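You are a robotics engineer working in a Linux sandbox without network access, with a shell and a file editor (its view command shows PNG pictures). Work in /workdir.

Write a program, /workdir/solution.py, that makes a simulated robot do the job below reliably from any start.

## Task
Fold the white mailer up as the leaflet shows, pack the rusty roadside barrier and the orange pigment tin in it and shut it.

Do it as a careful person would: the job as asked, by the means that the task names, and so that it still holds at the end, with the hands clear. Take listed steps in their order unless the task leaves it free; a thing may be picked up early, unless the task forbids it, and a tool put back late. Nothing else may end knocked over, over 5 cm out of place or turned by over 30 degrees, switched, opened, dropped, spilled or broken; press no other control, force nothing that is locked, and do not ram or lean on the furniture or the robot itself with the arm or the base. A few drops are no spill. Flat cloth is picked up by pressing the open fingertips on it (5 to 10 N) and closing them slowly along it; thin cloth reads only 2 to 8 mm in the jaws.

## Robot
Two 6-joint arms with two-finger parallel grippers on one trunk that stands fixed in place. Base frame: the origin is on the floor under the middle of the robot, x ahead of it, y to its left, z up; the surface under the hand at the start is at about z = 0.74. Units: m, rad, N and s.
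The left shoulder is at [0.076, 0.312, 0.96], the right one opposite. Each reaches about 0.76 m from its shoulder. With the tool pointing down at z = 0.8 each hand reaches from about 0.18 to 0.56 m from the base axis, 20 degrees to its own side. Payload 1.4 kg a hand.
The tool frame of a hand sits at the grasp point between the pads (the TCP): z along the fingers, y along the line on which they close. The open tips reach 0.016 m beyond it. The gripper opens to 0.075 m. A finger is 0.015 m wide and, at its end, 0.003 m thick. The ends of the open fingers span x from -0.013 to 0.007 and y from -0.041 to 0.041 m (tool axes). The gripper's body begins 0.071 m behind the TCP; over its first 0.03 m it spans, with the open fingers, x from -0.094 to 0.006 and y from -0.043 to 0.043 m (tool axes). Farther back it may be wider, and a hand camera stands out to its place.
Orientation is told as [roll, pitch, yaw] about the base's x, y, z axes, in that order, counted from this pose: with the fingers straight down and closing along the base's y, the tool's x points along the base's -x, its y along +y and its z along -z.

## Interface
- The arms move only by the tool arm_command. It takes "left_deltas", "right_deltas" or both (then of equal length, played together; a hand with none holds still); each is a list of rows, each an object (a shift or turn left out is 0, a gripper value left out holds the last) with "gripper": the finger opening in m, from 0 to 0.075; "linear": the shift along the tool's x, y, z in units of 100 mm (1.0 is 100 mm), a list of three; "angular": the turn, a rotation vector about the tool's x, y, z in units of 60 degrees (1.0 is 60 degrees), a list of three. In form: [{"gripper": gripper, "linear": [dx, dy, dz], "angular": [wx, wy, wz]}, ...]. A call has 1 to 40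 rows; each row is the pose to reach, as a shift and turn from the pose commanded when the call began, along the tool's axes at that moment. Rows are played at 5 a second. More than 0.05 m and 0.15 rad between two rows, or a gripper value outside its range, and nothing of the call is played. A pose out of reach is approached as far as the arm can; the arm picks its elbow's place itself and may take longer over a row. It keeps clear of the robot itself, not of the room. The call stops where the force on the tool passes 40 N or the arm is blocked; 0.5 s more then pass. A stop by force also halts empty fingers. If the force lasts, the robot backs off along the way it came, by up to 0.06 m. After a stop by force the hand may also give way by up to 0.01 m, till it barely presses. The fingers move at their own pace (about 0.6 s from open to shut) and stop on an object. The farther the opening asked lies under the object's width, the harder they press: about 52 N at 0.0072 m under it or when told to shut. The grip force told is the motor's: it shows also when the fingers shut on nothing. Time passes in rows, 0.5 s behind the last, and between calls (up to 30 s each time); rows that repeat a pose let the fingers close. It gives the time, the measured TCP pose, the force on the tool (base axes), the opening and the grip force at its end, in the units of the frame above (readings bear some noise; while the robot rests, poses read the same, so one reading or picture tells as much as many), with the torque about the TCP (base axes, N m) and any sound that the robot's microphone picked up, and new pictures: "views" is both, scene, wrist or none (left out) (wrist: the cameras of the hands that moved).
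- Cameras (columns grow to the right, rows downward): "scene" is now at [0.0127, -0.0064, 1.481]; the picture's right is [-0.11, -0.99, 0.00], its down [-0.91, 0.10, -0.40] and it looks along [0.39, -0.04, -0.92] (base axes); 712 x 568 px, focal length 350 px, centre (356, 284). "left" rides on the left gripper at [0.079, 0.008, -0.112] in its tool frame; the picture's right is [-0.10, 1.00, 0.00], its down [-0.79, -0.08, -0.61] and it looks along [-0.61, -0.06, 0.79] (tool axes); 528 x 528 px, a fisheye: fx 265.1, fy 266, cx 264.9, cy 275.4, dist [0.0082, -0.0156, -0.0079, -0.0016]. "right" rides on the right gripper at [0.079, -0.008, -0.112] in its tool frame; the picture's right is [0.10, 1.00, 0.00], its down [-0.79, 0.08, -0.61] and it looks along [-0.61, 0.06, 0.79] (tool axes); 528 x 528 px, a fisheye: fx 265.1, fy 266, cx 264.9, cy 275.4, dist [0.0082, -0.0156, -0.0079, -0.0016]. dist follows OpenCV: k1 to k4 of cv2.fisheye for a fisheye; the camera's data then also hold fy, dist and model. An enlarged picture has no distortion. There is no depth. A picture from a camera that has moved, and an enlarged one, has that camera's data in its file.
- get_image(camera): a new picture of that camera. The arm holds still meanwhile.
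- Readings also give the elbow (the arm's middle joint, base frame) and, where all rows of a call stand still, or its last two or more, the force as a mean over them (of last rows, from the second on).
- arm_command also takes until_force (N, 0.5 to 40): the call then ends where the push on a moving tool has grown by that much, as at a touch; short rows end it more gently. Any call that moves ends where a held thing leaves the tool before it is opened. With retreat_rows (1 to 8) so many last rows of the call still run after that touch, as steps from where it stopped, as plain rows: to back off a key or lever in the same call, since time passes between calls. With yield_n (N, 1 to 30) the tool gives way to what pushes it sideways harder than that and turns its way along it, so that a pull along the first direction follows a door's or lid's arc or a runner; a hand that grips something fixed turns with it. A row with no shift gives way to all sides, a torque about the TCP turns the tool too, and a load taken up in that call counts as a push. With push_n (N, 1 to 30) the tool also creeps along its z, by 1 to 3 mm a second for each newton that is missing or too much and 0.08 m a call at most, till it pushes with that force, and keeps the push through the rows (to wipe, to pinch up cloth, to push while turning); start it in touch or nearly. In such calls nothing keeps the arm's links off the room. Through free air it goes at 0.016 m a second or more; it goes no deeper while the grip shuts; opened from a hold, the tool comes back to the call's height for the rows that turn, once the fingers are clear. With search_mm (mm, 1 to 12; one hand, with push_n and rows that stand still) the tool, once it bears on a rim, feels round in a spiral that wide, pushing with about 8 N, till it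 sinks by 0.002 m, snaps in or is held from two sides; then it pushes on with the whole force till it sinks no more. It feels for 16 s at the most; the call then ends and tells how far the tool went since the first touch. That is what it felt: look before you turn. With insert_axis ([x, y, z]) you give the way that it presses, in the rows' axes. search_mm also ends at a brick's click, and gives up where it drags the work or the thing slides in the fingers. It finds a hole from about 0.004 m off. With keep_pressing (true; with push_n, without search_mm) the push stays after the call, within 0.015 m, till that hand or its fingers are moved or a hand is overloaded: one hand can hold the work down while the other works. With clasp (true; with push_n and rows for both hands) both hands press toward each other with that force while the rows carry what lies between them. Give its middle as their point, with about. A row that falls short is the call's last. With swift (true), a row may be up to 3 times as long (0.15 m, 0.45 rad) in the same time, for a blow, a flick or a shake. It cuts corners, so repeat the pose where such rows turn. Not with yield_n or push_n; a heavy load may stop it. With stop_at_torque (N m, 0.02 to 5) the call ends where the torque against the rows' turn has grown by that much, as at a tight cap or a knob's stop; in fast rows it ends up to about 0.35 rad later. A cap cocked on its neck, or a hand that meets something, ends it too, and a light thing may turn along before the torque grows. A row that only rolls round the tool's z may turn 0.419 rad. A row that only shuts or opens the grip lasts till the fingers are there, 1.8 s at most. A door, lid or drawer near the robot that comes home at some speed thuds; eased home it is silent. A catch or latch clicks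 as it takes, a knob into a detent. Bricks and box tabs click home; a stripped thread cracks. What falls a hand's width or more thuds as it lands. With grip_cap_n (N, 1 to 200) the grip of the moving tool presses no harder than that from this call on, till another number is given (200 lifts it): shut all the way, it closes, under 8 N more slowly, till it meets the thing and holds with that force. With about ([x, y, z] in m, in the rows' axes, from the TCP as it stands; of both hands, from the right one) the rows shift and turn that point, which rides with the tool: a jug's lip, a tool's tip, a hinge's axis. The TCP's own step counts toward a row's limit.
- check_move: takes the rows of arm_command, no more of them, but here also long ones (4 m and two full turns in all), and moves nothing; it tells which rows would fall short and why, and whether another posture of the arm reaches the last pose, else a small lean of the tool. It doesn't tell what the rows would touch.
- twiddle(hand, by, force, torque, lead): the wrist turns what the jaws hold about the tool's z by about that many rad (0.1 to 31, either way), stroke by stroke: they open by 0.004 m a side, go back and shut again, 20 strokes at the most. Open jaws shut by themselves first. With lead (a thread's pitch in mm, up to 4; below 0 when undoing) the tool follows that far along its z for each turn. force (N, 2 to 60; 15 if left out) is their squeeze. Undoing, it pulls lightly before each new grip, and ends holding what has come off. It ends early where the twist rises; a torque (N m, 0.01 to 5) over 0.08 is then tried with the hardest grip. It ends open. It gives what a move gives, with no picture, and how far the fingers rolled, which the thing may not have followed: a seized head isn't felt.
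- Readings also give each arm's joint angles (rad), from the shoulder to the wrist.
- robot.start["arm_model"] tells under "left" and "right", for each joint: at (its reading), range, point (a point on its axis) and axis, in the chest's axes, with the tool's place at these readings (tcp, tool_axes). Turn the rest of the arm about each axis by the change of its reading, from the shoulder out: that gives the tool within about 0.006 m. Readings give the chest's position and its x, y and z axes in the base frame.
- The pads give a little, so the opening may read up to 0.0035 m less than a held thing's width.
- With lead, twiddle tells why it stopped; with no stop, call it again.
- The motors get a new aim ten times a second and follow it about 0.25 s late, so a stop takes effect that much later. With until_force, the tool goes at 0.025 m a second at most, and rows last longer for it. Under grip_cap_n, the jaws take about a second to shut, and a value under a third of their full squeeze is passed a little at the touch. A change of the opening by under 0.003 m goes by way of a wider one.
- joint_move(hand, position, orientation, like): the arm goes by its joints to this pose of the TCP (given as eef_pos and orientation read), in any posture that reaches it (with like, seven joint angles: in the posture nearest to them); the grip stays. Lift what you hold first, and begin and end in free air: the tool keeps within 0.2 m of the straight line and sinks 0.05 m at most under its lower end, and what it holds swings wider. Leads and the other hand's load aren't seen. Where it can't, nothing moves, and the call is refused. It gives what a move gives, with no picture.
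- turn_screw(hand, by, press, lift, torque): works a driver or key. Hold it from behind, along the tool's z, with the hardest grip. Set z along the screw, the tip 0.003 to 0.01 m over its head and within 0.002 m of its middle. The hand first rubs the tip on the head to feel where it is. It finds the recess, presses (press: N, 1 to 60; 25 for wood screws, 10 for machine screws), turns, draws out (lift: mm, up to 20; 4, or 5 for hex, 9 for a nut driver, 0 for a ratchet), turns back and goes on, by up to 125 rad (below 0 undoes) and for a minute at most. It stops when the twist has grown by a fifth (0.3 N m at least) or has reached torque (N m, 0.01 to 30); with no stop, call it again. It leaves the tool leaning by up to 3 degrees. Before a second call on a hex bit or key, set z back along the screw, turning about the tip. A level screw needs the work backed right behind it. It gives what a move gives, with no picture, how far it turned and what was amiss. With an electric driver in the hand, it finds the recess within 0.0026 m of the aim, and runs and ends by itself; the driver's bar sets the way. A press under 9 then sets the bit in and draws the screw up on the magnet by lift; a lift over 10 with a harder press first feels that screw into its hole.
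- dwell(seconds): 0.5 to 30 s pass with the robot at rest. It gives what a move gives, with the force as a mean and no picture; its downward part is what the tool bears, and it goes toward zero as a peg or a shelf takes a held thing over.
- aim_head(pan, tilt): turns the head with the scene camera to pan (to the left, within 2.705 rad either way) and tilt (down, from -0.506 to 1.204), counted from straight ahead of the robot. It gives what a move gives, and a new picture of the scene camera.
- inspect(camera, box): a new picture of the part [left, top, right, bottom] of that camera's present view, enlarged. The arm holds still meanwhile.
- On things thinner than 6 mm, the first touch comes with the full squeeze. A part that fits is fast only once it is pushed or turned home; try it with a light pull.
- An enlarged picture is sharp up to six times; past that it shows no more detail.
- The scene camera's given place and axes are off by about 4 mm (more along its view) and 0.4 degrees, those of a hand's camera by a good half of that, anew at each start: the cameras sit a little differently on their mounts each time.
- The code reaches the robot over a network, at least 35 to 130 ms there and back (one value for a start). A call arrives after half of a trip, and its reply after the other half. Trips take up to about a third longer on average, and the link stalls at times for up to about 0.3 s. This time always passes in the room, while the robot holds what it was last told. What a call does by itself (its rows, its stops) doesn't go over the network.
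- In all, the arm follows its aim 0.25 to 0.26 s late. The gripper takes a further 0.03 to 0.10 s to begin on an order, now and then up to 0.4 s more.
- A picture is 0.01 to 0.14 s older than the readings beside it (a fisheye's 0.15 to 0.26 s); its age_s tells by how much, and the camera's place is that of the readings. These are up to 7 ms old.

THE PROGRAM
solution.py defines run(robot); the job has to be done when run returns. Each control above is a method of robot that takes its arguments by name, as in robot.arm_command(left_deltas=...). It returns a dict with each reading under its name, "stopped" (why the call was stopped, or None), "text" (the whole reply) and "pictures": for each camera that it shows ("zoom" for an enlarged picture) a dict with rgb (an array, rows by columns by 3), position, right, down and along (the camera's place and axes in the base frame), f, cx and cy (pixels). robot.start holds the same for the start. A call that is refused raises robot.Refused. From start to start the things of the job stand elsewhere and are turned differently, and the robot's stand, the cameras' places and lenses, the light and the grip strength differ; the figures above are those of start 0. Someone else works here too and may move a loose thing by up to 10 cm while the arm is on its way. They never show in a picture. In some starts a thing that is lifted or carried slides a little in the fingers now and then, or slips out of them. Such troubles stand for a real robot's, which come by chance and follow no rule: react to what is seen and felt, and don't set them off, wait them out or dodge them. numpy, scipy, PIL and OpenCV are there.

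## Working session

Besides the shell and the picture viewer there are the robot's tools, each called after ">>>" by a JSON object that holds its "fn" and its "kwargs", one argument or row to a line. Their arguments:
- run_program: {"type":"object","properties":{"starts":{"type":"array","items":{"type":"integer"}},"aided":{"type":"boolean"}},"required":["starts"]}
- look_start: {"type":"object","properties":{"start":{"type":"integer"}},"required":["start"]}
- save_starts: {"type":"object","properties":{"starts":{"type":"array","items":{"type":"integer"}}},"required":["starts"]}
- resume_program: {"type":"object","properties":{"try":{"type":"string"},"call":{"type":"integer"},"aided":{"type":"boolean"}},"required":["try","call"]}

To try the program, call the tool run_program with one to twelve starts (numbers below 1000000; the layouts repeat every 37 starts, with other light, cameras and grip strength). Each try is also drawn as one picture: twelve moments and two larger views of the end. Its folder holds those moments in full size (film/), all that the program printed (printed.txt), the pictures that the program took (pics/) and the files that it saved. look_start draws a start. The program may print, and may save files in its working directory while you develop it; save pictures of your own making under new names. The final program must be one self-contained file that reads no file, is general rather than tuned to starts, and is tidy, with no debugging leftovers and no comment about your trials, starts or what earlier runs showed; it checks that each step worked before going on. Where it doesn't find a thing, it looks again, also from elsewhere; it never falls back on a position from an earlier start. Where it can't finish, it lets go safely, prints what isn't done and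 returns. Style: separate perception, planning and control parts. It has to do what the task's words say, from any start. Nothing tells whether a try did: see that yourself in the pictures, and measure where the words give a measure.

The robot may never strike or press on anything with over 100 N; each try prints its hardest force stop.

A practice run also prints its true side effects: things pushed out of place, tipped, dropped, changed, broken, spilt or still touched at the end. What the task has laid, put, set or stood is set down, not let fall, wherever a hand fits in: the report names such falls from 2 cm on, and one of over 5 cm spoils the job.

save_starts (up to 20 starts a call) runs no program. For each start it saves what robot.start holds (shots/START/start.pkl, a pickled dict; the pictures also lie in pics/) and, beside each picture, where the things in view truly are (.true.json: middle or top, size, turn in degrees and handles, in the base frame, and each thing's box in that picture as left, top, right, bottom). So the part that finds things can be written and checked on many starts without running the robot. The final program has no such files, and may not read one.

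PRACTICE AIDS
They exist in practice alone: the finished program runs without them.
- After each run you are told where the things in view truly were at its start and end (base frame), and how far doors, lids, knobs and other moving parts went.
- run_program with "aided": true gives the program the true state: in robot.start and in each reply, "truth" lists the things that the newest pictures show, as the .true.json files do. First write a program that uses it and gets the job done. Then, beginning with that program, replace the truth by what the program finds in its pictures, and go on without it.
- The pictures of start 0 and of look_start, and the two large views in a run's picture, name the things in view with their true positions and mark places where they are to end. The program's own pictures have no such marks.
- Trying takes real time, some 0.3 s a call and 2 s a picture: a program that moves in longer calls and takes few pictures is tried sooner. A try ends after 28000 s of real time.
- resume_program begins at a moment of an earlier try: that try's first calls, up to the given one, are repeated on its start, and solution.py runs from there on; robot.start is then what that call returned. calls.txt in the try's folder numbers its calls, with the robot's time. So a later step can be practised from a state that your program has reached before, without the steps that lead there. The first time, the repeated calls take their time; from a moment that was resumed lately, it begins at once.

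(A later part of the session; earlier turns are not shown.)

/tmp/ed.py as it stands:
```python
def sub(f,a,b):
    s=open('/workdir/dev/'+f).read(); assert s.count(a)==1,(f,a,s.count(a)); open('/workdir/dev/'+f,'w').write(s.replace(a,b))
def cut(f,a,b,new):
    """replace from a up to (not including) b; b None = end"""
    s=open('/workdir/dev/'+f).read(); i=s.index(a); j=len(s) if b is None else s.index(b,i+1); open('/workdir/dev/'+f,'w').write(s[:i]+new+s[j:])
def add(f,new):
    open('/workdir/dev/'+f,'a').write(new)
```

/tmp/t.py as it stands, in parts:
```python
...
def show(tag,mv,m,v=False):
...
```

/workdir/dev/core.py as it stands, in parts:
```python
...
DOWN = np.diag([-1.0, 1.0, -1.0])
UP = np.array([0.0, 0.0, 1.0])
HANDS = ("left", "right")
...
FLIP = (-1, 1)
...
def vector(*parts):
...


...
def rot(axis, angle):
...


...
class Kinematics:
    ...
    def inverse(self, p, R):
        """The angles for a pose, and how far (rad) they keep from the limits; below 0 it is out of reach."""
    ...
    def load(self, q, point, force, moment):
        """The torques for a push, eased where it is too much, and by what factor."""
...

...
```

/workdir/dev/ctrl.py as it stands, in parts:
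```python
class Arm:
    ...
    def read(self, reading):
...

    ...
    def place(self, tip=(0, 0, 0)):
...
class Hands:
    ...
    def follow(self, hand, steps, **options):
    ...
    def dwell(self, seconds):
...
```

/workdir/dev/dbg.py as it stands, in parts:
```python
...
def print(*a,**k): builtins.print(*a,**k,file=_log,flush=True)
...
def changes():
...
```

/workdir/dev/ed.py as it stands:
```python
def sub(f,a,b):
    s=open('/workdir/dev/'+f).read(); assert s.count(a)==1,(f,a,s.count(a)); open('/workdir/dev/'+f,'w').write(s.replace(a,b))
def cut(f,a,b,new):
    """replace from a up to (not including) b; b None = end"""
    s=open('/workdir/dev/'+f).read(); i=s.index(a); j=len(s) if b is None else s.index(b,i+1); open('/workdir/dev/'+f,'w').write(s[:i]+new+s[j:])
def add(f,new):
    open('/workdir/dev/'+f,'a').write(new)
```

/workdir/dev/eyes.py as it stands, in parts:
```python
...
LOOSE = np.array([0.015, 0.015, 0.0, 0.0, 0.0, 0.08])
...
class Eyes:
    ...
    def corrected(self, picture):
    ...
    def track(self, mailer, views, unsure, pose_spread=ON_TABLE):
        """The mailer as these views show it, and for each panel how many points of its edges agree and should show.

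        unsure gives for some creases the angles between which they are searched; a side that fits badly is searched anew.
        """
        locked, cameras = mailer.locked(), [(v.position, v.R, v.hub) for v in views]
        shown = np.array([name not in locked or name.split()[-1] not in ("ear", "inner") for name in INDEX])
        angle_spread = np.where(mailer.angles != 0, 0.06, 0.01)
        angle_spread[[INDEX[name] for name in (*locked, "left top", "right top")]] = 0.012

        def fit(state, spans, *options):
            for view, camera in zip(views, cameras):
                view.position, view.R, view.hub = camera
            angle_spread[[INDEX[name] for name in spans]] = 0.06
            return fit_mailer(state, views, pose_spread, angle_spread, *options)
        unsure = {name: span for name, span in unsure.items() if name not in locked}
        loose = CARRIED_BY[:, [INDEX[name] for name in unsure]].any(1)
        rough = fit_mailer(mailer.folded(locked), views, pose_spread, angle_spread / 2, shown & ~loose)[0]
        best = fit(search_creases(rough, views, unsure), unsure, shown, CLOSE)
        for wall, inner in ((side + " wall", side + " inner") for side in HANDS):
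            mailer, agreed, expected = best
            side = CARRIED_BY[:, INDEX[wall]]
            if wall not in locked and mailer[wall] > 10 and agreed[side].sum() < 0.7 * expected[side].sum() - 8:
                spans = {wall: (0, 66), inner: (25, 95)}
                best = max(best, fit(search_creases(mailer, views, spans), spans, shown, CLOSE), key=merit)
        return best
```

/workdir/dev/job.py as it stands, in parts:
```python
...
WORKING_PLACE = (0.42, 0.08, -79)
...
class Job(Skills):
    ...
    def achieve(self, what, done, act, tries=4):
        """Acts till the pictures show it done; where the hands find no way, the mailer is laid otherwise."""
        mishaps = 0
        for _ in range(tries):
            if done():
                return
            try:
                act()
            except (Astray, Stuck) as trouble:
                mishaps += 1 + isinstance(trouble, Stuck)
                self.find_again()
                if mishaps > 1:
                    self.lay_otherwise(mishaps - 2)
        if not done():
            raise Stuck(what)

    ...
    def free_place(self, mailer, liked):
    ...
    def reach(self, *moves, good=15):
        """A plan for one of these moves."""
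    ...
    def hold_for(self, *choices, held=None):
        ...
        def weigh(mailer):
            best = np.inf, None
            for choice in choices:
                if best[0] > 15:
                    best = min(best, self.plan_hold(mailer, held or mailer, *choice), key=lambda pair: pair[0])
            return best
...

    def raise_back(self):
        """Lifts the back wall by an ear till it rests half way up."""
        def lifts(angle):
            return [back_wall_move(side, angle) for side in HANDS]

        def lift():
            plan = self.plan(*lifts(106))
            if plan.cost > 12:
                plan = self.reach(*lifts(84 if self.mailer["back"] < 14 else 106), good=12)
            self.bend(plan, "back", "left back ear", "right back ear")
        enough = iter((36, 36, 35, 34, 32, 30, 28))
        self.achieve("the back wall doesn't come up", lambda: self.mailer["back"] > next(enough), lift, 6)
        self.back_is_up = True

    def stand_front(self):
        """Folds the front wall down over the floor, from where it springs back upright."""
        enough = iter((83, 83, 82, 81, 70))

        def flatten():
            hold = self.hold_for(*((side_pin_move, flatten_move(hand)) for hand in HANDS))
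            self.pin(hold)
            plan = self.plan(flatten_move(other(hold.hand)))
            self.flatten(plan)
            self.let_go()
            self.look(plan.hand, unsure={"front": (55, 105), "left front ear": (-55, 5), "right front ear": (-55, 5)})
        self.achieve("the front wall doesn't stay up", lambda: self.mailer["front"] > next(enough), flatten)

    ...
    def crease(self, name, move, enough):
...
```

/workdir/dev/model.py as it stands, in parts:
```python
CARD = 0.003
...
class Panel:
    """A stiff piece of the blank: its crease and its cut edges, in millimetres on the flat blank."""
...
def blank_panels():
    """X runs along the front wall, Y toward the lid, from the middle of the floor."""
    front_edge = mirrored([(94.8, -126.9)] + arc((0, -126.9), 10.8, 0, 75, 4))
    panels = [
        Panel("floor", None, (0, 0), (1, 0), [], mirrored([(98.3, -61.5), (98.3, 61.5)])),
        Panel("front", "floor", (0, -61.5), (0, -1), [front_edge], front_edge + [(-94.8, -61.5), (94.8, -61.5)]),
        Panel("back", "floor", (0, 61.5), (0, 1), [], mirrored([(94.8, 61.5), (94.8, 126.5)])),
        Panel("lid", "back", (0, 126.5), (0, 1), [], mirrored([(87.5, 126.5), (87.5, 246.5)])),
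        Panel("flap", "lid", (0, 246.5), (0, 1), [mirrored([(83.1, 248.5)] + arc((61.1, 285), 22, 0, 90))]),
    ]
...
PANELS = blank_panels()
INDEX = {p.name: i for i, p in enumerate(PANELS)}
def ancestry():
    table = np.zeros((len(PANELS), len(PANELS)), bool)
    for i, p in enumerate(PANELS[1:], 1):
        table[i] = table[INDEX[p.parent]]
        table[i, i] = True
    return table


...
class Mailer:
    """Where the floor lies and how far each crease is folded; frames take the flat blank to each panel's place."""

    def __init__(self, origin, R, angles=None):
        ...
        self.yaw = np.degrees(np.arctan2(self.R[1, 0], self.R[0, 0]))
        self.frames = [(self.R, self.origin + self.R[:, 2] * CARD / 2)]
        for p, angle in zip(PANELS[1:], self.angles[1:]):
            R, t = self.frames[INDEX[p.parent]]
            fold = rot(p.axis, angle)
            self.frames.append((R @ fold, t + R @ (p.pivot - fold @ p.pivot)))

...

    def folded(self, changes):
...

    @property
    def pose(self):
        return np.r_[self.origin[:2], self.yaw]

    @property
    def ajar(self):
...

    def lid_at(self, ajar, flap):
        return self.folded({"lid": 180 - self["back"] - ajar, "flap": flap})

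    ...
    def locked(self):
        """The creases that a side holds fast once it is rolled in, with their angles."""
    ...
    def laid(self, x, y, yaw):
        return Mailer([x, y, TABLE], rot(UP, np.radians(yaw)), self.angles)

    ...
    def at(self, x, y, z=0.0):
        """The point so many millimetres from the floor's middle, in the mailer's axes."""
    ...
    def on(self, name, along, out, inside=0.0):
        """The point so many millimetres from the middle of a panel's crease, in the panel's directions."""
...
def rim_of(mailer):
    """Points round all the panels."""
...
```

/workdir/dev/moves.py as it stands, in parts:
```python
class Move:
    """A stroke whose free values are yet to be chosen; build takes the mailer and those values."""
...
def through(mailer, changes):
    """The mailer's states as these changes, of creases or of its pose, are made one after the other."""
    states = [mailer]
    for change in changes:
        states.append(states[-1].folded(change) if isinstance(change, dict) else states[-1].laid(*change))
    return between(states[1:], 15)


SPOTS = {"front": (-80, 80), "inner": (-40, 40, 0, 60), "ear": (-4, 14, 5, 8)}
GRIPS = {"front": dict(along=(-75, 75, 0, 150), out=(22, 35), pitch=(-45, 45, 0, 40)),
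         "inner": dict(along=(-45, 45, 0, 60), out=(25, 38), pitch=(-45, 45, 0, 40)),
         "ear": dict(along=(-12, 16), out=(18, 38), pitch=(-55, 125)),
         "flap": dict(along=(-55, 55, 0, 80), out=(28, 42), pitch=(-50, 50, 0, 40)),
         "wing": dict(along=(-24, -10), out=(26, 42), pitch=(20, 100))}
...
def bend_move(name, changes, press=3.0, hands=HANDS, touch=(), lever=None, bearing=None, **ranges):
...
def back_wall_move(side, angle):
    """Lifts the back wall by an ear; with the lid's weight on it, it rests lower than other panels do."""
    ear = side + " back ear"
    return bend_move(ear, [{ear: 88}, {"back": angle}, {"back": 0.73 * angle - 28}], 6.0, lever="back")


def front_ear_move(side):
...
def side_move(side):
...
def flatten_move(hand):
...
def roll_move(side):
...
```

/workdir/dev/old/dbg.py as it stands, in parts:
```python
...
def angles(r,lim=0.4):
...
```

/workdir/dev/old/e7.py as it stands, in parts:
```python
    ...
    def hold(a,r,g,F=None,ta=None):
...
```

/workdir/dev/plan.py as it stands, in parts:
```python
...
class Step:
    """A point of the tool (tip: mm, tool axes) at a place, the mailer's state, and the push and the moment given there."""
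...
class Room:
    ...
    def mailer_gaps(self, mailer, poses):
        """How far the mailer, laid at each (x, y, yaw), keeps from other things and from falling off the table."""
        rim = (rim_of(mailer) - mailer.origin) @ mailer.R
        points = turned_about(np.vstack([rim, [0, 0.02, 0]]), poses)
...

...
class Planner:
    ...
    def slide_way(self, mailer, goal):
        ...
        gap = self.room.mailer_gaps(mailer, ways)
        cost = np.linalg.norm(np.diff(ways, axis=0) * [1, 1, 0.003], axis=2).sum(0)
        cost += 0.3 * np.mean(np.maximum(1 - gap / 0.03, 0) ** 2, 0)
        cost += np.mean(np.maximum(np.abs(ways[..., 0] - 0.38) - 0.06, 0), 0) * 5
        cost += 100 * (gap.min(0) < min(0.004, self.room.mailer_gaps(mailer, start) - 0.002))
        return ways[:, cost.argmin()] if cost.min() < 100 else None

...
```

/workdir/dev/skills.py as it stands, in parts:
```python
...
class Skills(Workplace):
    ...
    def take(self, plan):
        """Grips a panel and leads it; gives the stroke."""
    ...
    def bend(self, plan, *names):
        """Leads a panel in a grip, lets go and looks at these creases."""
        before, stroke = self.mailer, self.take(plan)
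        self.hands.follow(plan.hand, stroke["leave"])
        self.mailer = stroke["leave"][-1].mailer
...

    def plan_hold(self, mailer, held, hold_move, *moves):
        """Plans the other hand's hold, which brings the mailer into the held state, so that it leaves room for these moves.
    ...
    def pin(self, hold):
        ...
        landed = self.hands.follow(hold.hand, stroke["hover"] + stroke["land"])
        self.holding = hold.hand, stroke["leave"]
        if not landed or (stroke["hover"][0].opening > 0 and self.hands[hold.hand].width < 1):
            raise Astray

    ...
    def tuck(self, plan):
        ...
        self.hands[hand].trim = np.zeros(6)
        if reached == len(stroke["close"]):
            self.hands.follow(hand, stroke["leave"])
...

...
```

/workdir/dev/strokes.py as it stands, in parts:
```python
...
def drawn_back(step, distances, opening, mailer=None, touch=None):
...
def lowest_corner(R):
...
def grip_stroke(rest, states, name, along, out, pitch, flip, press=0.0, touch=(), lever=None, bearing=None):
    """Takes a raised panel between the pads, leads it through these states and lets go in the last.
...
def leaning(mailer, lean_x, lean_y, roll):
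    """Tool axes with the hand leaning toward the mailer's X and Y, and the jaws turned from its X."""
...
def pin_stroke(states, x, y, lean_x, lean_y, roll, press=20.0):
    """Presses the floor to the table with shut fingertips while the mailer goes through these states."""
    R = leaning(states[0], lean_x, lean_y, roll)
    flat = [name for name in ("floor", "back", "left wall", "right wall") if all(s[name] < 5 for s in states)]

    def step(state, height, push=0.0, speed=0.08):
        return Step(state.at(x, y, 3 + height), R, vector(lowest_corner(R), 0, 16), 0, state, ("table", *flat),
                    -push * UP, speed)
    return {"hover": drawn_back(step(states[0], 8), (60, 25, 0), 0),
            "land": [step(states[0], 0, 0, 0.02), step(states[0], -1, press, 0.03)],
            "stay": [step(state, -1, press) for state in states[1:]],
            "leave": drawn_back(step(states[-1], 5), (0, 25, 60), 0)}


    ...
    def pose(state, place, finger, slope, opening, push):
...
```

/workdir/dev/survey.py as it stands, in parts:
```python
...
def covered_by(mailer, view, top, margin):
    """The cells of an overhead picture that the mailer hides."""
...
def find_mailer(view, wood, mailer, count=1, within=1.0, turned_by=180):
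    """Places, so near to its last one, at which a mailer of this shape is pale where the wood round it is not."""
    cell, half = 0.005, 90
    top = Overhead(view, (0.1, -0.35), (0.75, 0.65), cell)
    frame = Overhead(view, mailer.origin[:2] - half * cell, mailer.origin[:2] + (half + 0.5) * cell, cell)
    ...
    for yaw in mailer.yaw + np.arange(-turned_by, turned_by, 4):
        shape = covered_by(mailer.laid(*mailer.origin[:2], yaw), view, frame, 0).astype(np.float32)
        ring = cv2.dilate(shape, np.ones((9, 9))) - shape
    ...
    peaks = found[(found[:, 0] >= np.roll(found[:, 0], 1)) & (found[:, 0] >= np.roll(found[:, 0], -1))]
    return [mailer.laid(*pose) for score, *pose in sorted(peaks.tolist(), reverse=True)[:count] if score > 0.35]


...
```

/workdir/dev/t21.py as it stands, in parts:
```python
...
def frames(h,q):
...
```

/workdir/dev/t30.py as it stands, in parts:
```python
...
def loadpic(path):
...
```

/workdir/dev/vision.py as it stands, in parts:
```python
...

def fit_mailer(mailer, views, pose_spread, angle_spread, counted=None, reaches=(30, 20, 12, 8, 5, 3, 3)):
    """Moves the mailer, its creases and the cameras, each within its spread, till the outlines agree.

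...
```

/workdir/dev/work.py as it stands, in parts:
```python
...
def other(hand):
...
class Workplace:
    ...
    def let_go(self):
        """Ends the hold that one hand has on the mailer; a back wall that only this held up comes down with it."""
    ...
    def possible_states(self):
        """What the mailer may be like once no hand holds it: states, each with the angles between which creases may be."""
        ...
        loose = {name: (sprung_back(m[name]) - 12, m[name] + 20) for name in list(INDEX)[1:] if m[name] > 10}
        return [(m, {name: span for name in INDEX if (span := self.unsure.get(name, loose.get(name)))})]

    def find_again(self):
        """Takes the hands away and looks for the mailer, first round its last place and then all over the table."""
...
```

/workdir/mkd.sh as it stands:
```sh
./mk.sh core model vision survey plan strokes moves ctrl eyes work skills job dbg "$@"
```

```bash
cd /workdir && cp -r dev /tmp/dev_ctx17a && cat > /tmp/p.py <<'E'
from ed import *
sub('model.py','Panel("floor", None, (0, 0), (1, 0), []','Panel("floor", None, (0, 61.5), (0, -1), []')
sub('model.py','''    table = np.zeros((len(PANELS), len(PANELS)), bool)
    for i, p in enumerate(PANELS[1:], 1):
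        table[i] = table[INDEX[p.parent]]
        table[i, i] = True
''','''    table = np.eye(len(PANELS), dtype=bool)
    for i, p in enumerate(PANELS[1:], 1):
        table[i] |= table[INDEX[p.parent]]
''')
sub('model.py','''    """Where the floor lies and how far each crease is folded; frames take the flat blank to each panel's place."""
''','''    """Where the mailer lies and how far each crease is folded; frames take the flat blank to each panel's place.

    The floor's own angle tells how far the weight of the lid has tipped the whole mailer over its back crease.
    """
''')
sub('model.py','''        self.frames = [(self.R, self.origin + self.R[:, 2] * CARD / 2)]
        for p, angle in zip(PANELS[1:], self.angles[1:]):
            R, t = self.frames[INDEX[p.parent]]
''','''        self.frames = []
        for p, angle in zip(PANELS, self.angles):
            R, t = self.frames[INDEX[p.parent]] if p.parent else (self.R, self.origin + self.R[:, 2] * CARD / 2)
''')
sub('model.py','''    def lid_at(self''','''    @property
    def tipped(self):
        return self["floor"] > 8

    def lid_at(self''')
sub('eyes.py','''        angle_spread[[INDEX[name] for name in (*locked, "left top", "right top")]] = 0.012
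''','''        angle_spread[[INDEX[name] for name in (*locked, "left top", "right top")]] = 0.012
        angle_spread[INDEX["floor"]] = 0.2 * mailer.tipped
        mailer = mailer.folded({**locked, "floor": mailer["floor"] * mailer.tipped})
''')
sub('eyes.py','fit_mailer(mailer.folded(locked), views','fit_mailer(mailer, views')
sub('work.py','''        return [(m, {name: span for name in INDEX if (span := self.unsure.get(name, loose.get(name)))})]
''','''        states = [(m.folded({"floor": 0}), {name: span for name in INDEX if (span := self.unsure.get(name, loose.get(name)))})]
        if m["front"] > 60 and m["back"] > 20 and not m.locked():
            states += [(m.folded({"back": 33, "floor": tip}), {}) for tip in (33, 24, 15)]
        return states
''')
sub('moves.py','''    """Lifts the back wall by an ear; with the lid's weight on it, it rests lower than other panels do."""
    ear = side + " back ear"
    return bend_move(ear, [{ear: 88}, {"back": angle}, {"back": 0.73 * angle - 28}], 6.0, lever="back")
''','''    """Lifts the back wall by an ear, and eases it to where it rests under the weight of the lid."""
    ear = side + " back ear"

    def build(mailer, **values):
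        lifted = through(mailer, [{ear: 88}, {"floor": 0}, {"back": angle}, {"back": angle + 1}])
        lift = grip_stroke(mailer, lifted, ear, press=6.0, lever="back", **values)
        ease = grip_stroke(mailer, through(lifted[-1], [{"back": angle - 20}, {"back": 42}]), ear, press=-1.0, **values)
        return {"reach": lift["reach"], "lead": lift["lead"][:-1], "ease": ease["lead"], "leave": ease["leave"]}
    return Move("the " + ear, build, **GRIPS["ear"], flip=FLIP)
''')
sub('skills.py','''        """Leads a panel in a grip, lets go and looks at these creases."""
        before, stroke = self.mailer, self.take(plan)
''','''        """Leads a panel in a grip, lets go and looks at these creases; one that is eased back first gets time to set."""
        before, stroke = self.mailer, self.take(plan)
        if "ease" in stroke:
            self.hands.dwell(20)
            self.hands.follow(plan.hand, stroke["ease"])
''')
sub('job.py','''            if done():
                return
            try:
                act()
''','''            try:
                if self.mailer.tipped and not self.sliding:
                    self.lift_back(106, 88, 70)
                if done():
                    return
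                act()
''')
sub('job.py','''                if mishaps > 1:
''','''                if mishaps > 1 + self.mailer.tipped:
''')
cut('job.py','    def raise_back(self):','    def stand_front','''    def lift_back(self, *angles):
        """Lifts the back wall by an ear to the first of these angles that a hand gets to well."""
        for angle in angles:
            moves = [back_wall_move(side, angle) for side in HANDS]
            plan = self.plan(*moves)
            if plan.cost < 12:
                break
        else:
            plan = self.reach(*moves, good=12)
        self.bend(plan, "back", "left back ear", "right back ear")

    def raise_back(self):
        """Lifts the back wall till it rests half way up."""
        enough = iter((40, 40, 39, 37, 35, 32, 28))
        self.achieve("the back wall doesn't come up", lambda: self.mailer["back"] > next(enough),
                     lambda: self.lift_back(106, 84 if self.mailer["back"] < 14 else 100), 6)
        self.back_is_up = True

''')
sub('plan.py','''        cost = np.linalg.norm(np.diff(ways, axis=0) * [1, 1, 0.003], axis=2).sum(0)
''','''        gone = np.linalg.norm(np.diff(ways, axis=0, prepend=start + 0 * ways[:1]) * [1, 1, 0.003], axis=2).cumsum(0)
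        at_first = self.room.mailer_gaps(mailer, start)
        cost = gone[-1] + 40 * np.maximum(np.minimum(at_first + gone / 4, 0.01) - gap, 0).max(0)
''')
sub('plan.py','min(0.004, self.room.mailer_gaps(mailer, start) - 0.002)','min(0.004, at_first - 0.002)')
sub('skills.py','if reached == len(stroke["close"]):','if reached >= len(stroke["close"]) - 3:')
E
PYTHONPATH=dev python3 /tmp/p.py && ./mkd.sh e29 && grep -n "fit_mailer(" dev/eyes.py dev/work.py && sed -n '/def sight/,/def calibrate(/p' dev/eyes.py | head -30; sed -n '/^def edge_samples/,/^EDGES/p' dev/vision.py; sed -n '/def look/,/^def /p' dev/dbg.py | head -40; grep -n "pickle.dump" dev/dbg.py
```

```text
dev/eyes.py:95:        _, agreed, expected = fit_mailer(mailer, [view], np.zeros(6), CUT_AT_START, reaches=(36, 30, 20, 12, 8, 5, 3, 3))
dev/eyes.py:117:        _, agreed, expected = fit_mailer(mailer, [view], np.zeros(6), CUT_AT_START)
dev/eyes.py:138:            return fit_mailer(state, views, pose_spread, angle_spread, *options)
dev/eyes.py:141:        rough = fit_mailer(mailer, views, pose_spread, angle_spread / 2, shown & ~loose)[0]
dev/work.py:99:        blank, agreed, expected = fit_mailer(self.mailer, [view], LOOSE, CUT_AT_START)
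    def sight(self, hand, view, q, mailer):
        """The read angles and where a hand camera truly is, or None if it doesn't show the mailer well."""
        self.placed(hand, view, q).spread = np.array([0.012, 0.012, 0.01, 0.06, 0.06, 0.06])
        _, agreed, expected = fit_mailer(mailer, [view], np.zeros(6), CUT_AT_START, reaches=(36, 30, 20, 12, 8, 5, 3, 3))
        return (q, view.position, view.R) if agreed.sum() > max(90, 0.6 * expected.sum()) else None

    def calibrate(self, hand, sights, mount):
def edge_samples():
    """Points along all cut edges and folds: their panel, place, direction, way out of the card, and if it is cut."""
    rows = []
    for i, p in enumerate(PANELS):
        for cut in p.cuts:
            for a, b in zip(cut[:-1], cut[1:]):
                length = np.linalg.norm(b - a)
                if length < 0.005:
                    continue
                along = (b - a) / length
                out = np.array([along[1], -along[0]])
                if p.holds(((a + b) / 2 + out * 0.0015)[None])[0]:
                    out = -out
                count = int(round(length / 0.004))
                rows += [(i, *(a + (b - a) * (k + 0.5) / count), 0, *along, 0, *out, 0, 1) for k in range(count)]
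        if p.parent:
            half = np.ptp(p.outline @ p.axis[:2]) / 2
            for owner, out in ((i, -p.outward), (INDEX[p.parent], p.outward)):
                rows += [(owner, *(p.pivot + p.axis * d + out * CARD / 2), *p.axis, *out, 0)
                         for d in np.arange(0.006 - half, half - 0.005, 0.006)]
    rows = np.array(rows)
    return rows[:, 0].astype(int), rows[:, 1:4], rows[:, 4:7], rows[:, 7:10], rows[:, 10] > 0


EDGES = edge_samples()
60:        pickle.dump((m,[{**v.__dict__,'tones':None} for v in views],aa,{k:TR[k] for k in TR if SPY.fresh[k]>=SPY.n-2}),open(f'look{SPY.n:03}.pkl','wb'))
92:    pickle.dump((J,SPY.n,dict(TR)),open(f'cp_{name}.pkl','wb')); J.hands.robot=J.eyes.robot=r
```

```bash
cd /workdir && sed -n '/    def scene/,/    def learn_mount/p' dev/eyes.py; sed -n '50,66p' dev/dbg.py; ls runs/068_start46/pics | grep -E '^36[0-9]' | tr '\n' ' '; ls runs/068_start52/pics | grep -E '^3(4[6-9]|5[0-5])' | tr '\n' ' '
```

```text
    def scene(self, pan=None, tilt=None):
        reply = self.robot.get_image(camera="scene") if pan is None else self.robot.aim_head(pan=pan, tilt=tilt)
        self.head = self.corrected(reply["pictures"]["scene"])
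        return self.head

    def close_up(self, points, margin=15):
        """The part of the scene camera's view round these points, enlarged."""
        pixels = self.head.project(points)
        size = np.array(self.head.rgb.shape[1::-1])
        half = min(((np.ptp(pixels, axis=0) + 2 * margin) / size).max(), 1.0) * size / 2
        centre = np.clip((pixels.min(0) + pixels.max(0)) / 2, half, size - half)
        box = np.round(np.r_[centre - half, centre + half]).astype(int).tolist()
        return self.corrected(self.robot.inspect(camera="scene", box=box)["pictures"]["zoom"])

    def learn_mount(self, hand, view, q):
    a=J.hands[h]; m=J.mailer; R=a.kin.forward(a.angles())[1]
    loc=lambda p:np.round((p-m.origin)@m.R*1000).astype(int).tolist()
    e=(a.place()-a.kin.forward(a.target)[0]-a.shift)@m.R*1000
    print(f"  [{SPY.n}] {tag} {h[0].upper()} tip{loc(a.place(TIP))} err{np.round(e).astype(int).tolist()} w={a.width:.1f} F{np.round(a.force@m.R).astype(int).tolist()} |",changes())
def snap(J,h=None,scene=True):
    if h: J.eyes.wrist(h)
    if scene: J.eyes.close_up(rim_of(J.mailer))
def instrument(cls):
    track=Eyes.track
    def track2(s,m,views,*aa):
        pickle.dump((m,[{**v.__dict__,'tones':None} for v in views],aa,{k:TR[k] for k in TR if SPY.fresh[k]>=SPY.n-2}),open(f'look{SPY.n:03}.pkl','wb'))
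        r=m2,ag,ex=track(s,m,views,*aa); ims=[overlay(v,m2) for v in views]; H=max(i.shape[0] for i in ims)
        Image.fromarray(np.hstack([np.pad(i,((0,H-i.shape[0]),(0,0),(0,0))) for i in ims])).save(f'ov{SPY.n:03}.jpg',quality=88)
        print(f"  [{SPY.n}] look {ag.sum():.0f}/{ex.sum():.0f}",est_line(m2),'|',diff_line(m2))
        return r
    Eyes.track=track2
    play=Hands.play
361_left.json 361_left.png 362_zoom.json 362_zoom.png 367_left.json 367_left.png 368_zoom.json 368_zoom.png 349_scene.json 349_scene.png 350_zoom.json 350_zoom.png 351_scene.json 351_scene.png 352_zoom.json 352_zoom.png 353_scene.json 353_scene.png 354_zoom.json 354_zoom.png 
```

```bash
cd /workdir && ls runs/068_start46/pics | grep -E 'png' | tail -22 | tr '\n' ' '; cat > dev/t32.py <<'E'
exec(open('/workdir/dev/t30.py').read())
import time
def case(run,look,scene,zoom):
    J=pickle.load(open(f'/workdir/runs/{run}/cp_front.pkl','rb'))[0]
    m=pickle.load(open(f'/workdir/runs/{run}/look{look}.pkl','rb'))[0]
    J.mailer=Mailer(m.origin,m.R,m.angles); J.unsure={}
    sc=loadpic(f'/workdir/runs/{run}/pics/{scene}_scene.png'); zm=loadpic(f'/workdir/runs/{run}/pics/{zoom}_zoom.png')
    view=J.eyes.corrected(sc); t=time.time(); fits=[]
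    for state,unsure in J.possible_states():
        for guess in find_mailer(view,J.wood,state,3,0.16,48):
            fit=J.eyes.track(guess,[J.eyes.corrected(zm)],unsure,LOOSE); f=fit[0]
            print(round(state['floor']),guess.pose.round(3),'->',fit[1].sum(),fit[2].sum(),f.pose.round(3),{k:round(f[k]) for k in ('floor','back','front','right wall')},round(time.time()-t,1))
            fits.append(fit)
            if fit[1].sum()>0.8*fit[2].sum(): break
    J.mailer=max(fits,key=merit)[0]
    for a in (106,88,70):
        for s in HANDS:
            p=J.plan(back_wall_move(s,a)); print(a,s,p.hand,round(p.cost,1),{k:round(v) for k,v in p.values.items()})
    return J
import sys
case(*sys.argv[1:])
E
python3 dev/t32.py 068_start52 348 349 350
```

```text
408_left.png 409_zoom.png 411_scene.png 412_zoom.png 413_scene.png 414_zoom.png 415_scene.png 416_zoom.png 417_zoom.png 418_zoom.png 419_scene.png 420_zoom.png 421_zoom.png 422_zoom.png 423_scene.png 424_zoom.png 425_zoom.png 426_zoom.png 427_scene.png 428_zoom.png 429_zoom.png 430_zoom.png Traceback (most recent call last):
  File "/workdir/dev/t32.py", line 21, in <module>
    case(*sys.argv[1:])
    ~~~~^^^^^^^^^^^^^^^
  File "/workdir/dev/t32.py", line 15, in case
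    J.mailer=max(fits,key=merit)[0]
             ~~~^^^^^^^^^^^^^^^^
ValueError: max() iterable argument is empty
```

```bash
cd /workdir && ls runs/068_start52/pics | grep -E 'png' | sed -n '/^38[0-9]/,/^41[0-9]/p' | tr '\n' ' '; echo; python3 dev/t32.py 068_start46 361 411 412
```

```text
380_right.png 381_zoom.png 386_right.png 387_zoom.png 393_left.png 394_zoom.png 396_scene.png 397_zoom.png 398_zoom.png 399_zoom.png 400_scene.png 401_zoom.png 402_zoom.png 403_zoom.png 404_scene.png 405_zoom.png 406_scene.png 407_zoom.png 409_left.png 410_zoom.png 
33 [  0.38    0.125 -86.468] -> 147 153.0 [  0.4     0.135 -87.935] {'floor': 25, 'back': 33, 'front': 86, 'right wall': 35} 0.5
106 left left 711.0 {'along': -3, 'out': 20, 'pitch': 31, 'flip': 0}
106 right left 628.0 {'along': -2, 'out': 19, 'pitch': 16, 'flip': 1}
88 left left 260.2 {'along': -12, 'out': 24, 'pitch': 15, 'flip': 0}
88 right left 397.3 {'along': -9, 'out': 26, 'pitch': 2, 'flip': 0}
70 left left 0.2 {'along': -2, 'out': 37, 'pitch': 9, 'flip': -1}
70 right left 120.5 {'along': -12, 'out': 35, 'pitch': -1, 'flip': 0}
```

```bash
cd /workdir && cat > /tmp/p.py <<'E'
from ed import *
sub('model.py','''    def lid_at(self''','''    @property
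    def upright(self):
        return self.folded({"floor": 0})

    def lid_at(self''')
sub('model.py','rot(UP, np.radians(yaw)), self.angles)','rot(UP, np.radians(yaw)), np.r_[0, self.angles[1:]])')
sub('survey.py','''        shape = covered_by(mailer.laid(*mailer.origin[:2], yaw), view''','''        shape = covered_by(mailer.laid(*mailer.origin[:2], yaw).folded(tip), view''')
sub('survey.py','''    cell, half = 0.005, 90
''','''    cell, half, tip = 0.005, 90, {"floor": mailer["floor"]}
''')
sub('survey.py','return [mailer.laid(*pose) for score','return [mailer.laid(*pose).folded(tip) for score')
sub('plan.py','rim = (rim_of(mailer) - mailer.origin) @ mailer.R','rim = (rim_of(mailer.upright) - mailer.origin) @ mailer.R')
sub('work.py','states = [(m.folded({"floor": 0}), {','states = [(m.upright, {')
sub('moves.py','''one after the other."""
    states = [mailer]
    for change in changes:
''','''one after the other.

    A mailer that has tipped is righted after the first change.
    """
    states = [mailer]
    for change in changes[0], *[{"floor": 0}] * mailer.tipped, *changes[1:]:
''')
sub('moves.py','[{ear: 88}, {"floor": 0}, {"back": angle}','[{ear: 88}, {"back": angle}')
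sub('strokes.py','''while the mailer goes through these states."""
    R = leaning(states[0], lean_x, lean_y, roll)
    flat = [name for name in ("floor", "back", "left wall", "right wall") if all(s[name] < 5 for s in states)]

    def step(state, height, push=0.0, speed=0.08):
        return Step(state.at(x, y, 3 + height), R, vector(lowest_corner(R), 0, 16), 0, state, ("table", *flat),
                    -push * UP, speed)
    return {"hover": drawn_back(step(states[0], 8), (60, 25, 0), 0),
            "land": [step(states[0], 0, 0, 0.02), step(states[0], -1, press, 0.03)],
''','''while the mailer goes through these states."""
    R = leaning(states[0], lean_x, lean_y, roll)
    flat = [name for name in ("back", "left wall", "right wall") if all(s[name] < 5 for s in states)]

    def step(state, height, push=0.0, speed=0.08):
        return Step(state.on("floor", x, 61.5 - y, 1.5 + height), R, vector(lowest_corner(R), 0, 16), 0, state,
                    ("table", "floor", *flat), -push * UP, speed)
    return {"hover": drawn_back(step(states[0], 8), (60, 25, 0), 0),
            "land": [step(states[0].upright, 0, 0, 0.02), step(states[0].upright, -1, press, 0.03)],
''')
sub('skills.py','''        self.holding = hold.hand, stroke["leave"]
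        if not landed''','''        self.holding, self.mailer = (hold.hand, stroke["leave"]), self.mailer.upright
        if not landed''')
sub('job.py','self.plan_hold(mailer, held or mailer, *choice)','self.plan_hold(mailer, held or mailer.upright, *choice)')
sub('job.py','''            try:
                if self.mailer.tipped and not self.sliding:
                    self.lift_back(106, 88, 70)
                if done():
                    return
                act()
''','''            if done():
                return
            try:
                act()
''')
sub('job.py','''                mishaps += 1 + isinstance(trouble, Stuck)
                self.find_again()
                if mishaps > 1 + self.mailer.tipped:
''','''                was_tipped = self.mailer.tipped
                self.find_again()
                mishaps += isinstance(trouble, Stuck) + (was_tipped or not self.mailer.tipped)
                if mishaps > 1:
''')
cut('job.py','    def lift_back(self','    def stand_front','''    def raise_back(self):
        """Lifts the back wall by an ear till it rests half way up."""
        def lifts(angle):
            return [back_wall_move(side, angle) for side in HANDS]

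        def lift():
            plan = self.plan(*lifts(106))
            if plan.cost > 12:
                plan = self.reach(*lifts(84 if self.mailer["back"] < 14 else 106), good=12)
            self.bend(plan, "back", "left back ear", "right back ear")
        enough = iter((40, 40, 38, 36, 34, 32, 28))
        self.achieve("the back wall doesn't come up", lambda: self.mailer["back"] > next(enough), lift, 6)
        self.back_is_up = True

''')
E
PYTHONPATH=dev python3 /tmp/p.py && ./mkd.sh e29 && python3 - <<'E'
s=open('/workdir/dev/t32.py').read()
a=s.index("    for a in (106"); b=s.index("    return J")
s=s[:a]+'''    def show(tag,p): print(tag,p.hand,round(p.cost,1),{k:round(v) for k,v in p.values.items()},round(time.time()-t,1))
    m=J.mailer; side='right'
    place=J.free_place(m.folded({"back":66}),WORKING_PLACE); print(place)
    c,p=J.plan_hold(m,m.laid(*place).folded({"back":89}),prop_move,roll_move(side)); show(f'prop {c:.1f}',p)
    st=p(m); print([(round(s.mailer['floor']),round(s.mailer['back'])) for k in st for s in st[k]])
    J.mailer=m=m.folded({'right wall':0})
    c,p=J.plan_hold(m,m.upright,pin_move,side_move(side)); show(f'pin {c:.1f}',p)
    for s in HANDS:
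        J.mailer=m.folded({s+' front ear':-45}); show(s+' ear',J.plan(front_ear_move(s)))
    J.mailer=m.folded({'front':76,'left front ear':-40,'right front ear':-40})
    for h in HANDS:
        c,p=J.plan_hold(J.mailer,J.mailer.upright,side_pin_move,flatten_move(h)); show(f'sidepin {c:.1f}',p)
'''+s[b:]
open('/workdir/dev/t32.py','w').write(s)
E
(python3 dev/t32.py 068_start46 361 411 412 > /tmp/a.txt 2>&1 &  python3 dev/t32.py 068_start52 348 396 397 > /tmp/b.txt 2>&1; wait; cat /tmp/a.txt /tmp/b.txt)
```

```text
33 [  0.38    0.125 -86.468] -> 147 153.0 [  0.4     0.135 -87.935] {'floor': 25, 'back': 33, 'front': 86, 'right wall': 35} 0.7
[  0.42   0.08 -79.  ]
prop 212.6 left 207.9 {'along': 18, 'out': 25, 'pitch': 20, 'flip': 0} 9.7
[(25, 33), (25, 33), (25, 33), (25, 33), (25, 33), (12, 33), (0, 33), (0, 44), (0, 55), (0, 66), (0, 66), (0, 66), (0, 68), (0, 78), (0, 89), (0, 89), (0, 89), (0, 89), (0, 89), (0, 89), (0, 89), (0, 89), (0, 89), (0, 89), (0, 89), (0, 66), (0, 66), (0, 66), (0, 52), (0, 37), (0, 37), (0, 37), (0, 37)]
pin 3.2 left 0.2 {'x': 58, 'y': 39, 'lean_x': -8, 'lean_y': 5, 'roll': 112} 12.1
left ear left 399.2 {'along': 3, 'out': 40, 'pitch': 58, 'flip': -1} 12.9
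right ear left 309.3 {'along': 6, 'out': 28, 'pitch': 71, 'flip': 1} 13.7
sidepin 2.0 right 2.0 {'x': 149, 'y': 22, 'lean_x': 26, 'lean_y': -7, 'roll': -180} 15.8
sidepin 2.9 left 0.0 {'x': 151, 'y': 31, 'lean_x': 0, 'lean_y': 1, 'roll': -132} 18.0
Traceback (most recent call last):
  File "/workdir/dev/t32.py", line 30, in <module>
    case(*sys.argv[1:])
    ~~~~^^^^^^^^^^^^^^^
  File "/workdir/dev/t32.py", line 15, in case
    J.mailer=max(fits,key=merit)[0]
             ~~~^^^^^^^^^^^^^^^^
ValueError: max() iterable argument is empty
```

```bash
cd /workdir && cat > /tmp/p.py <<'E'
from ed import *
sub('job.py','held or mailer.upright, *choice','held or mailer, *choice')
sub('job.py','''            if done():
                return
            try:
                act()
''','''            try:
                if self.mailer.tipped and not self.sliding:
                    self.right_up()
                if done():
                    return
                act()
''')
sub('job.py','''    def stand_front(self):''','''    def right_up(self):
        """Rights a mailer that has tipped; best by the back wall, which rests higher for it."""
        plan = self.plan(*(back_wall_move(side, angle) for angle in (88, 70) for side in HANDS))
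        if plan.cost < 15:
            self.bend(plan, "back", "left back ear", "right back ear")
        else:
            self.pin(self.plan(*map(pin_move, HANDS)))
            self.let_go()

    def stand_front(self):''')
sub('strokes.py','"leave": drawn_back(step(states[-1], 5), (0, 25, 60), 0)}','"leave": drawn_back(step(states[-1].upright, 5), (0, 25, 60), 0)}')
E
PYTHONPATH=dev python3 /tmp/p.py && ./mkd.sh e29 && python3 - <<'E'
s=open('/workdir/dev/t32.py').read()
a=s.index("    m=J.mailer; side="); b=s.index("    return J")
s=s[:a]+'''    show('lift',J.plan(*(back_wall_move(side, angle) for angle in (88, 70) for side in HANDS)))
    show('pin',J.plan(*map(pin_move, HANDS)))
'''+s[b:]
s=s.replace("    sc=loadpic","""    for h in HANDS:
        a=J.hands[h]; a.measured=a.kin.inverse(np.array([0.17,0.55*a.kin.side,1.0]),rot(UP,0.9*a.kin.side)@DOWN)[0]; a.torque=np.zeros(6)
    sc=loadpic""")
open('/workdir/dev/t32.py','w').write(s)
E
cat > dev/t33.py <<'E'
exec(open('/workdir/dev/t30.py').read())
J=pickle.load(open('/workdir/runs/068_start17/cp_wings.pkl','rb'))[0]
base=J.mailer
for lid,flap in ((49,70),(54,58),(44,71)):
  for pose in ((0.412,0.016,-101),(0.38,0.03,-102),(0.40,0.03,-80),(0.40,0.03,-125)):
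    J.mailer=base.laid(*pose).folded({'lid':lid,'flap':flap})
    out=[]
    for end in ({"lid":-25,"flap":90},{"lid":-25,"flap":110},{"lid":-45,"flap":110}):
        mv=bend_move("flap",[{},end,{"lid":12,"flap":flap}],5.0,bearing=(0,55),pitch=(-100,100),along=(-70,70))
        p=J.plan(mv); out.append(f"{p.hand[0]} {p.cost:.0f} "+' '.join(f'{v:.0f}' for v in list(p.values.values())[:3]))
    print(lid,flap,pose,out)
E
(python3 dev/t33.py > /tmp/c.txt 2>&1 & python3 dev/t32.py 068_start46 361 411 412 > /tmp/a.txt 2>&1;  python3 dev/t32.py 068_start52 348 396 397 > /tmp/b.txt 2>&1; wait; cat /tmp/a.txt /tmp/b.txt /tmp/c.txt)
```

```text
0 [  0.41    0.14  -90.468] -> 128 424.0 [  0.437   0.139 -87.928] {'floor': 0, 'back': 43, 'front': 61, 'right wall': 43} 9.7
33 [  0.385   0.13  -86.468] -> 451 466.0 [  0.398   0.136 -87.9  ] {'floor': 26, 'back': 35, 'front': 85, 'right wall': 34} 10.2
24 [  0.405   0.13  -86.468] -> 450 466.0 [  0.398   0.136 -87.899] {'floor': 26, 'back': 35, 'front': 85, 'right wall': 34} 10.8
15 [  0.41    0.135 -86.468] -> 450 466.0 [  0.398   0.136 -87.899] {'floor': 26, 'back': 35, 'front': 85, 'right wall': 34} 11.3
lift left 0.0 {'along': -12, 'out': 33, 'pitch': 10, 'flip': -1} 13.2
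pin left 0.0 {'x': 16, 'y': 31, 'lean_x': 0, 'lean_y': 0, 'roll': 174} 13.5
0 [  0.405   0.13  -98.856] -> 213 452.0 [  0.4     0.117 -93.127] {'floor': 0, 'back': 1, 'front': 103, 'right wall': 42} 6.4
0 [   0.335    0.185 -126.856] -> 44 333.0 [   0.337    0.184 -128.172] {'floor': 0, 'back': 39, 'front': 81, 'right wall': 16} 14.2
0 [  0.445   0.06  -78.856] -> 70 422.0 [  0.444   0.057 -73.879] {'floor': 0, 'back': -1, 'front': 62, 'right wall': 64} 22.9
33 [  0.405   0.11  -90.856] -> 431 433.0 [  0.401   0.108 -91.079] {'floor': 33, 'back': 34, 'front': 83, 'right wall': 23} 25.0
24 [  0.395   0.12  -94.856] -> 430 433.0 [  0.401   0.108 -91.079] {'floor': 33, 'back': 34, 'front': 83, 'right wall': 23} 27.2
15 [  0.405   0.13  -98.856] -> 86 479.0 [  0.393   0.128 -97.059] {'floor': 11, 'back': 34, 'front': 81, 'right wall': 45} 29.4
15 [  0.42    0.015 -54.856] -> 84 451.0 [  0.445  -0.009 -43.357] {'floor': 20, 'back': 27, 'front': 80, 'right wall': 45} 30.9
lift left 5.7 {'along': -1, 'out': 37, 'pitch': 5, 'flip': -1} 34.2
pin left 0.0 {'x': -1, 'y': 37, 'lean_x': 0, 'lean_y': 1, 'roll': 180} 34.6
49 70 (0.412, 0.016, -101) ['r 288 -60 32 -93', 'r 162 37 34 -95', 'r 302 -68 34 -92']
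49 70 (0.38, 0.03, -102) ['r 288 -59 33 -93', 'r 184 -67 40 -97', 'r 303 -70 35 -93']
49 70 (0.4, 0.03, -80) ['r 182 1 28 -89', 'r 184 -29 31 -91', 'r 198 -62 36 -89']
49 70 (0.4, 0.03, -125) ['r 288 -62 36 -96', 'r 196 -70 34 -100', 'r 305 -65 40 -97']
54 58 (0.412, 0.016, -101) ['r 292 -66 34 -91', 'r 198 -70 31 -94', 'l 293 59 31 89']
54 58 (0.38, 0.03, -102) ['l 295 70 32 91', 'l 296 70 32 91', 'r 308 -69 30 -94']
54 58 (0.4, 0.03, -80) ['r 267 -48 31 -95', 'r 179 -69 32 -90', 'r 199 -70 36 -89']
54 58 (0.4, 0.03, -125) ['r 306 -70 40 -98', 'r 305 -70 40 -99', 'r 308 -70 34 -98']
44 71 (0.412, 0.016, -101) ['l 289 61 30 90', 'r 143 57 35 -95', 'r 260 60 28 -93']
44 71 (0.38, 0.03, -102) ['r 289 -50 34 -93', 'r 189 -70 35 -100', 'r 297 -67 32 -92']
44 71 (0.4, 0.03, -80) ['r 196 10 36 -89', 'r 181 -70 34 -93', 'r 193 -46 35 -89']
44 71 (0.4, 0.03, -125) ['r 287 -70 36 -95', 'r 195 -70 35 -100', 'r 301 -70 36 -95']
```

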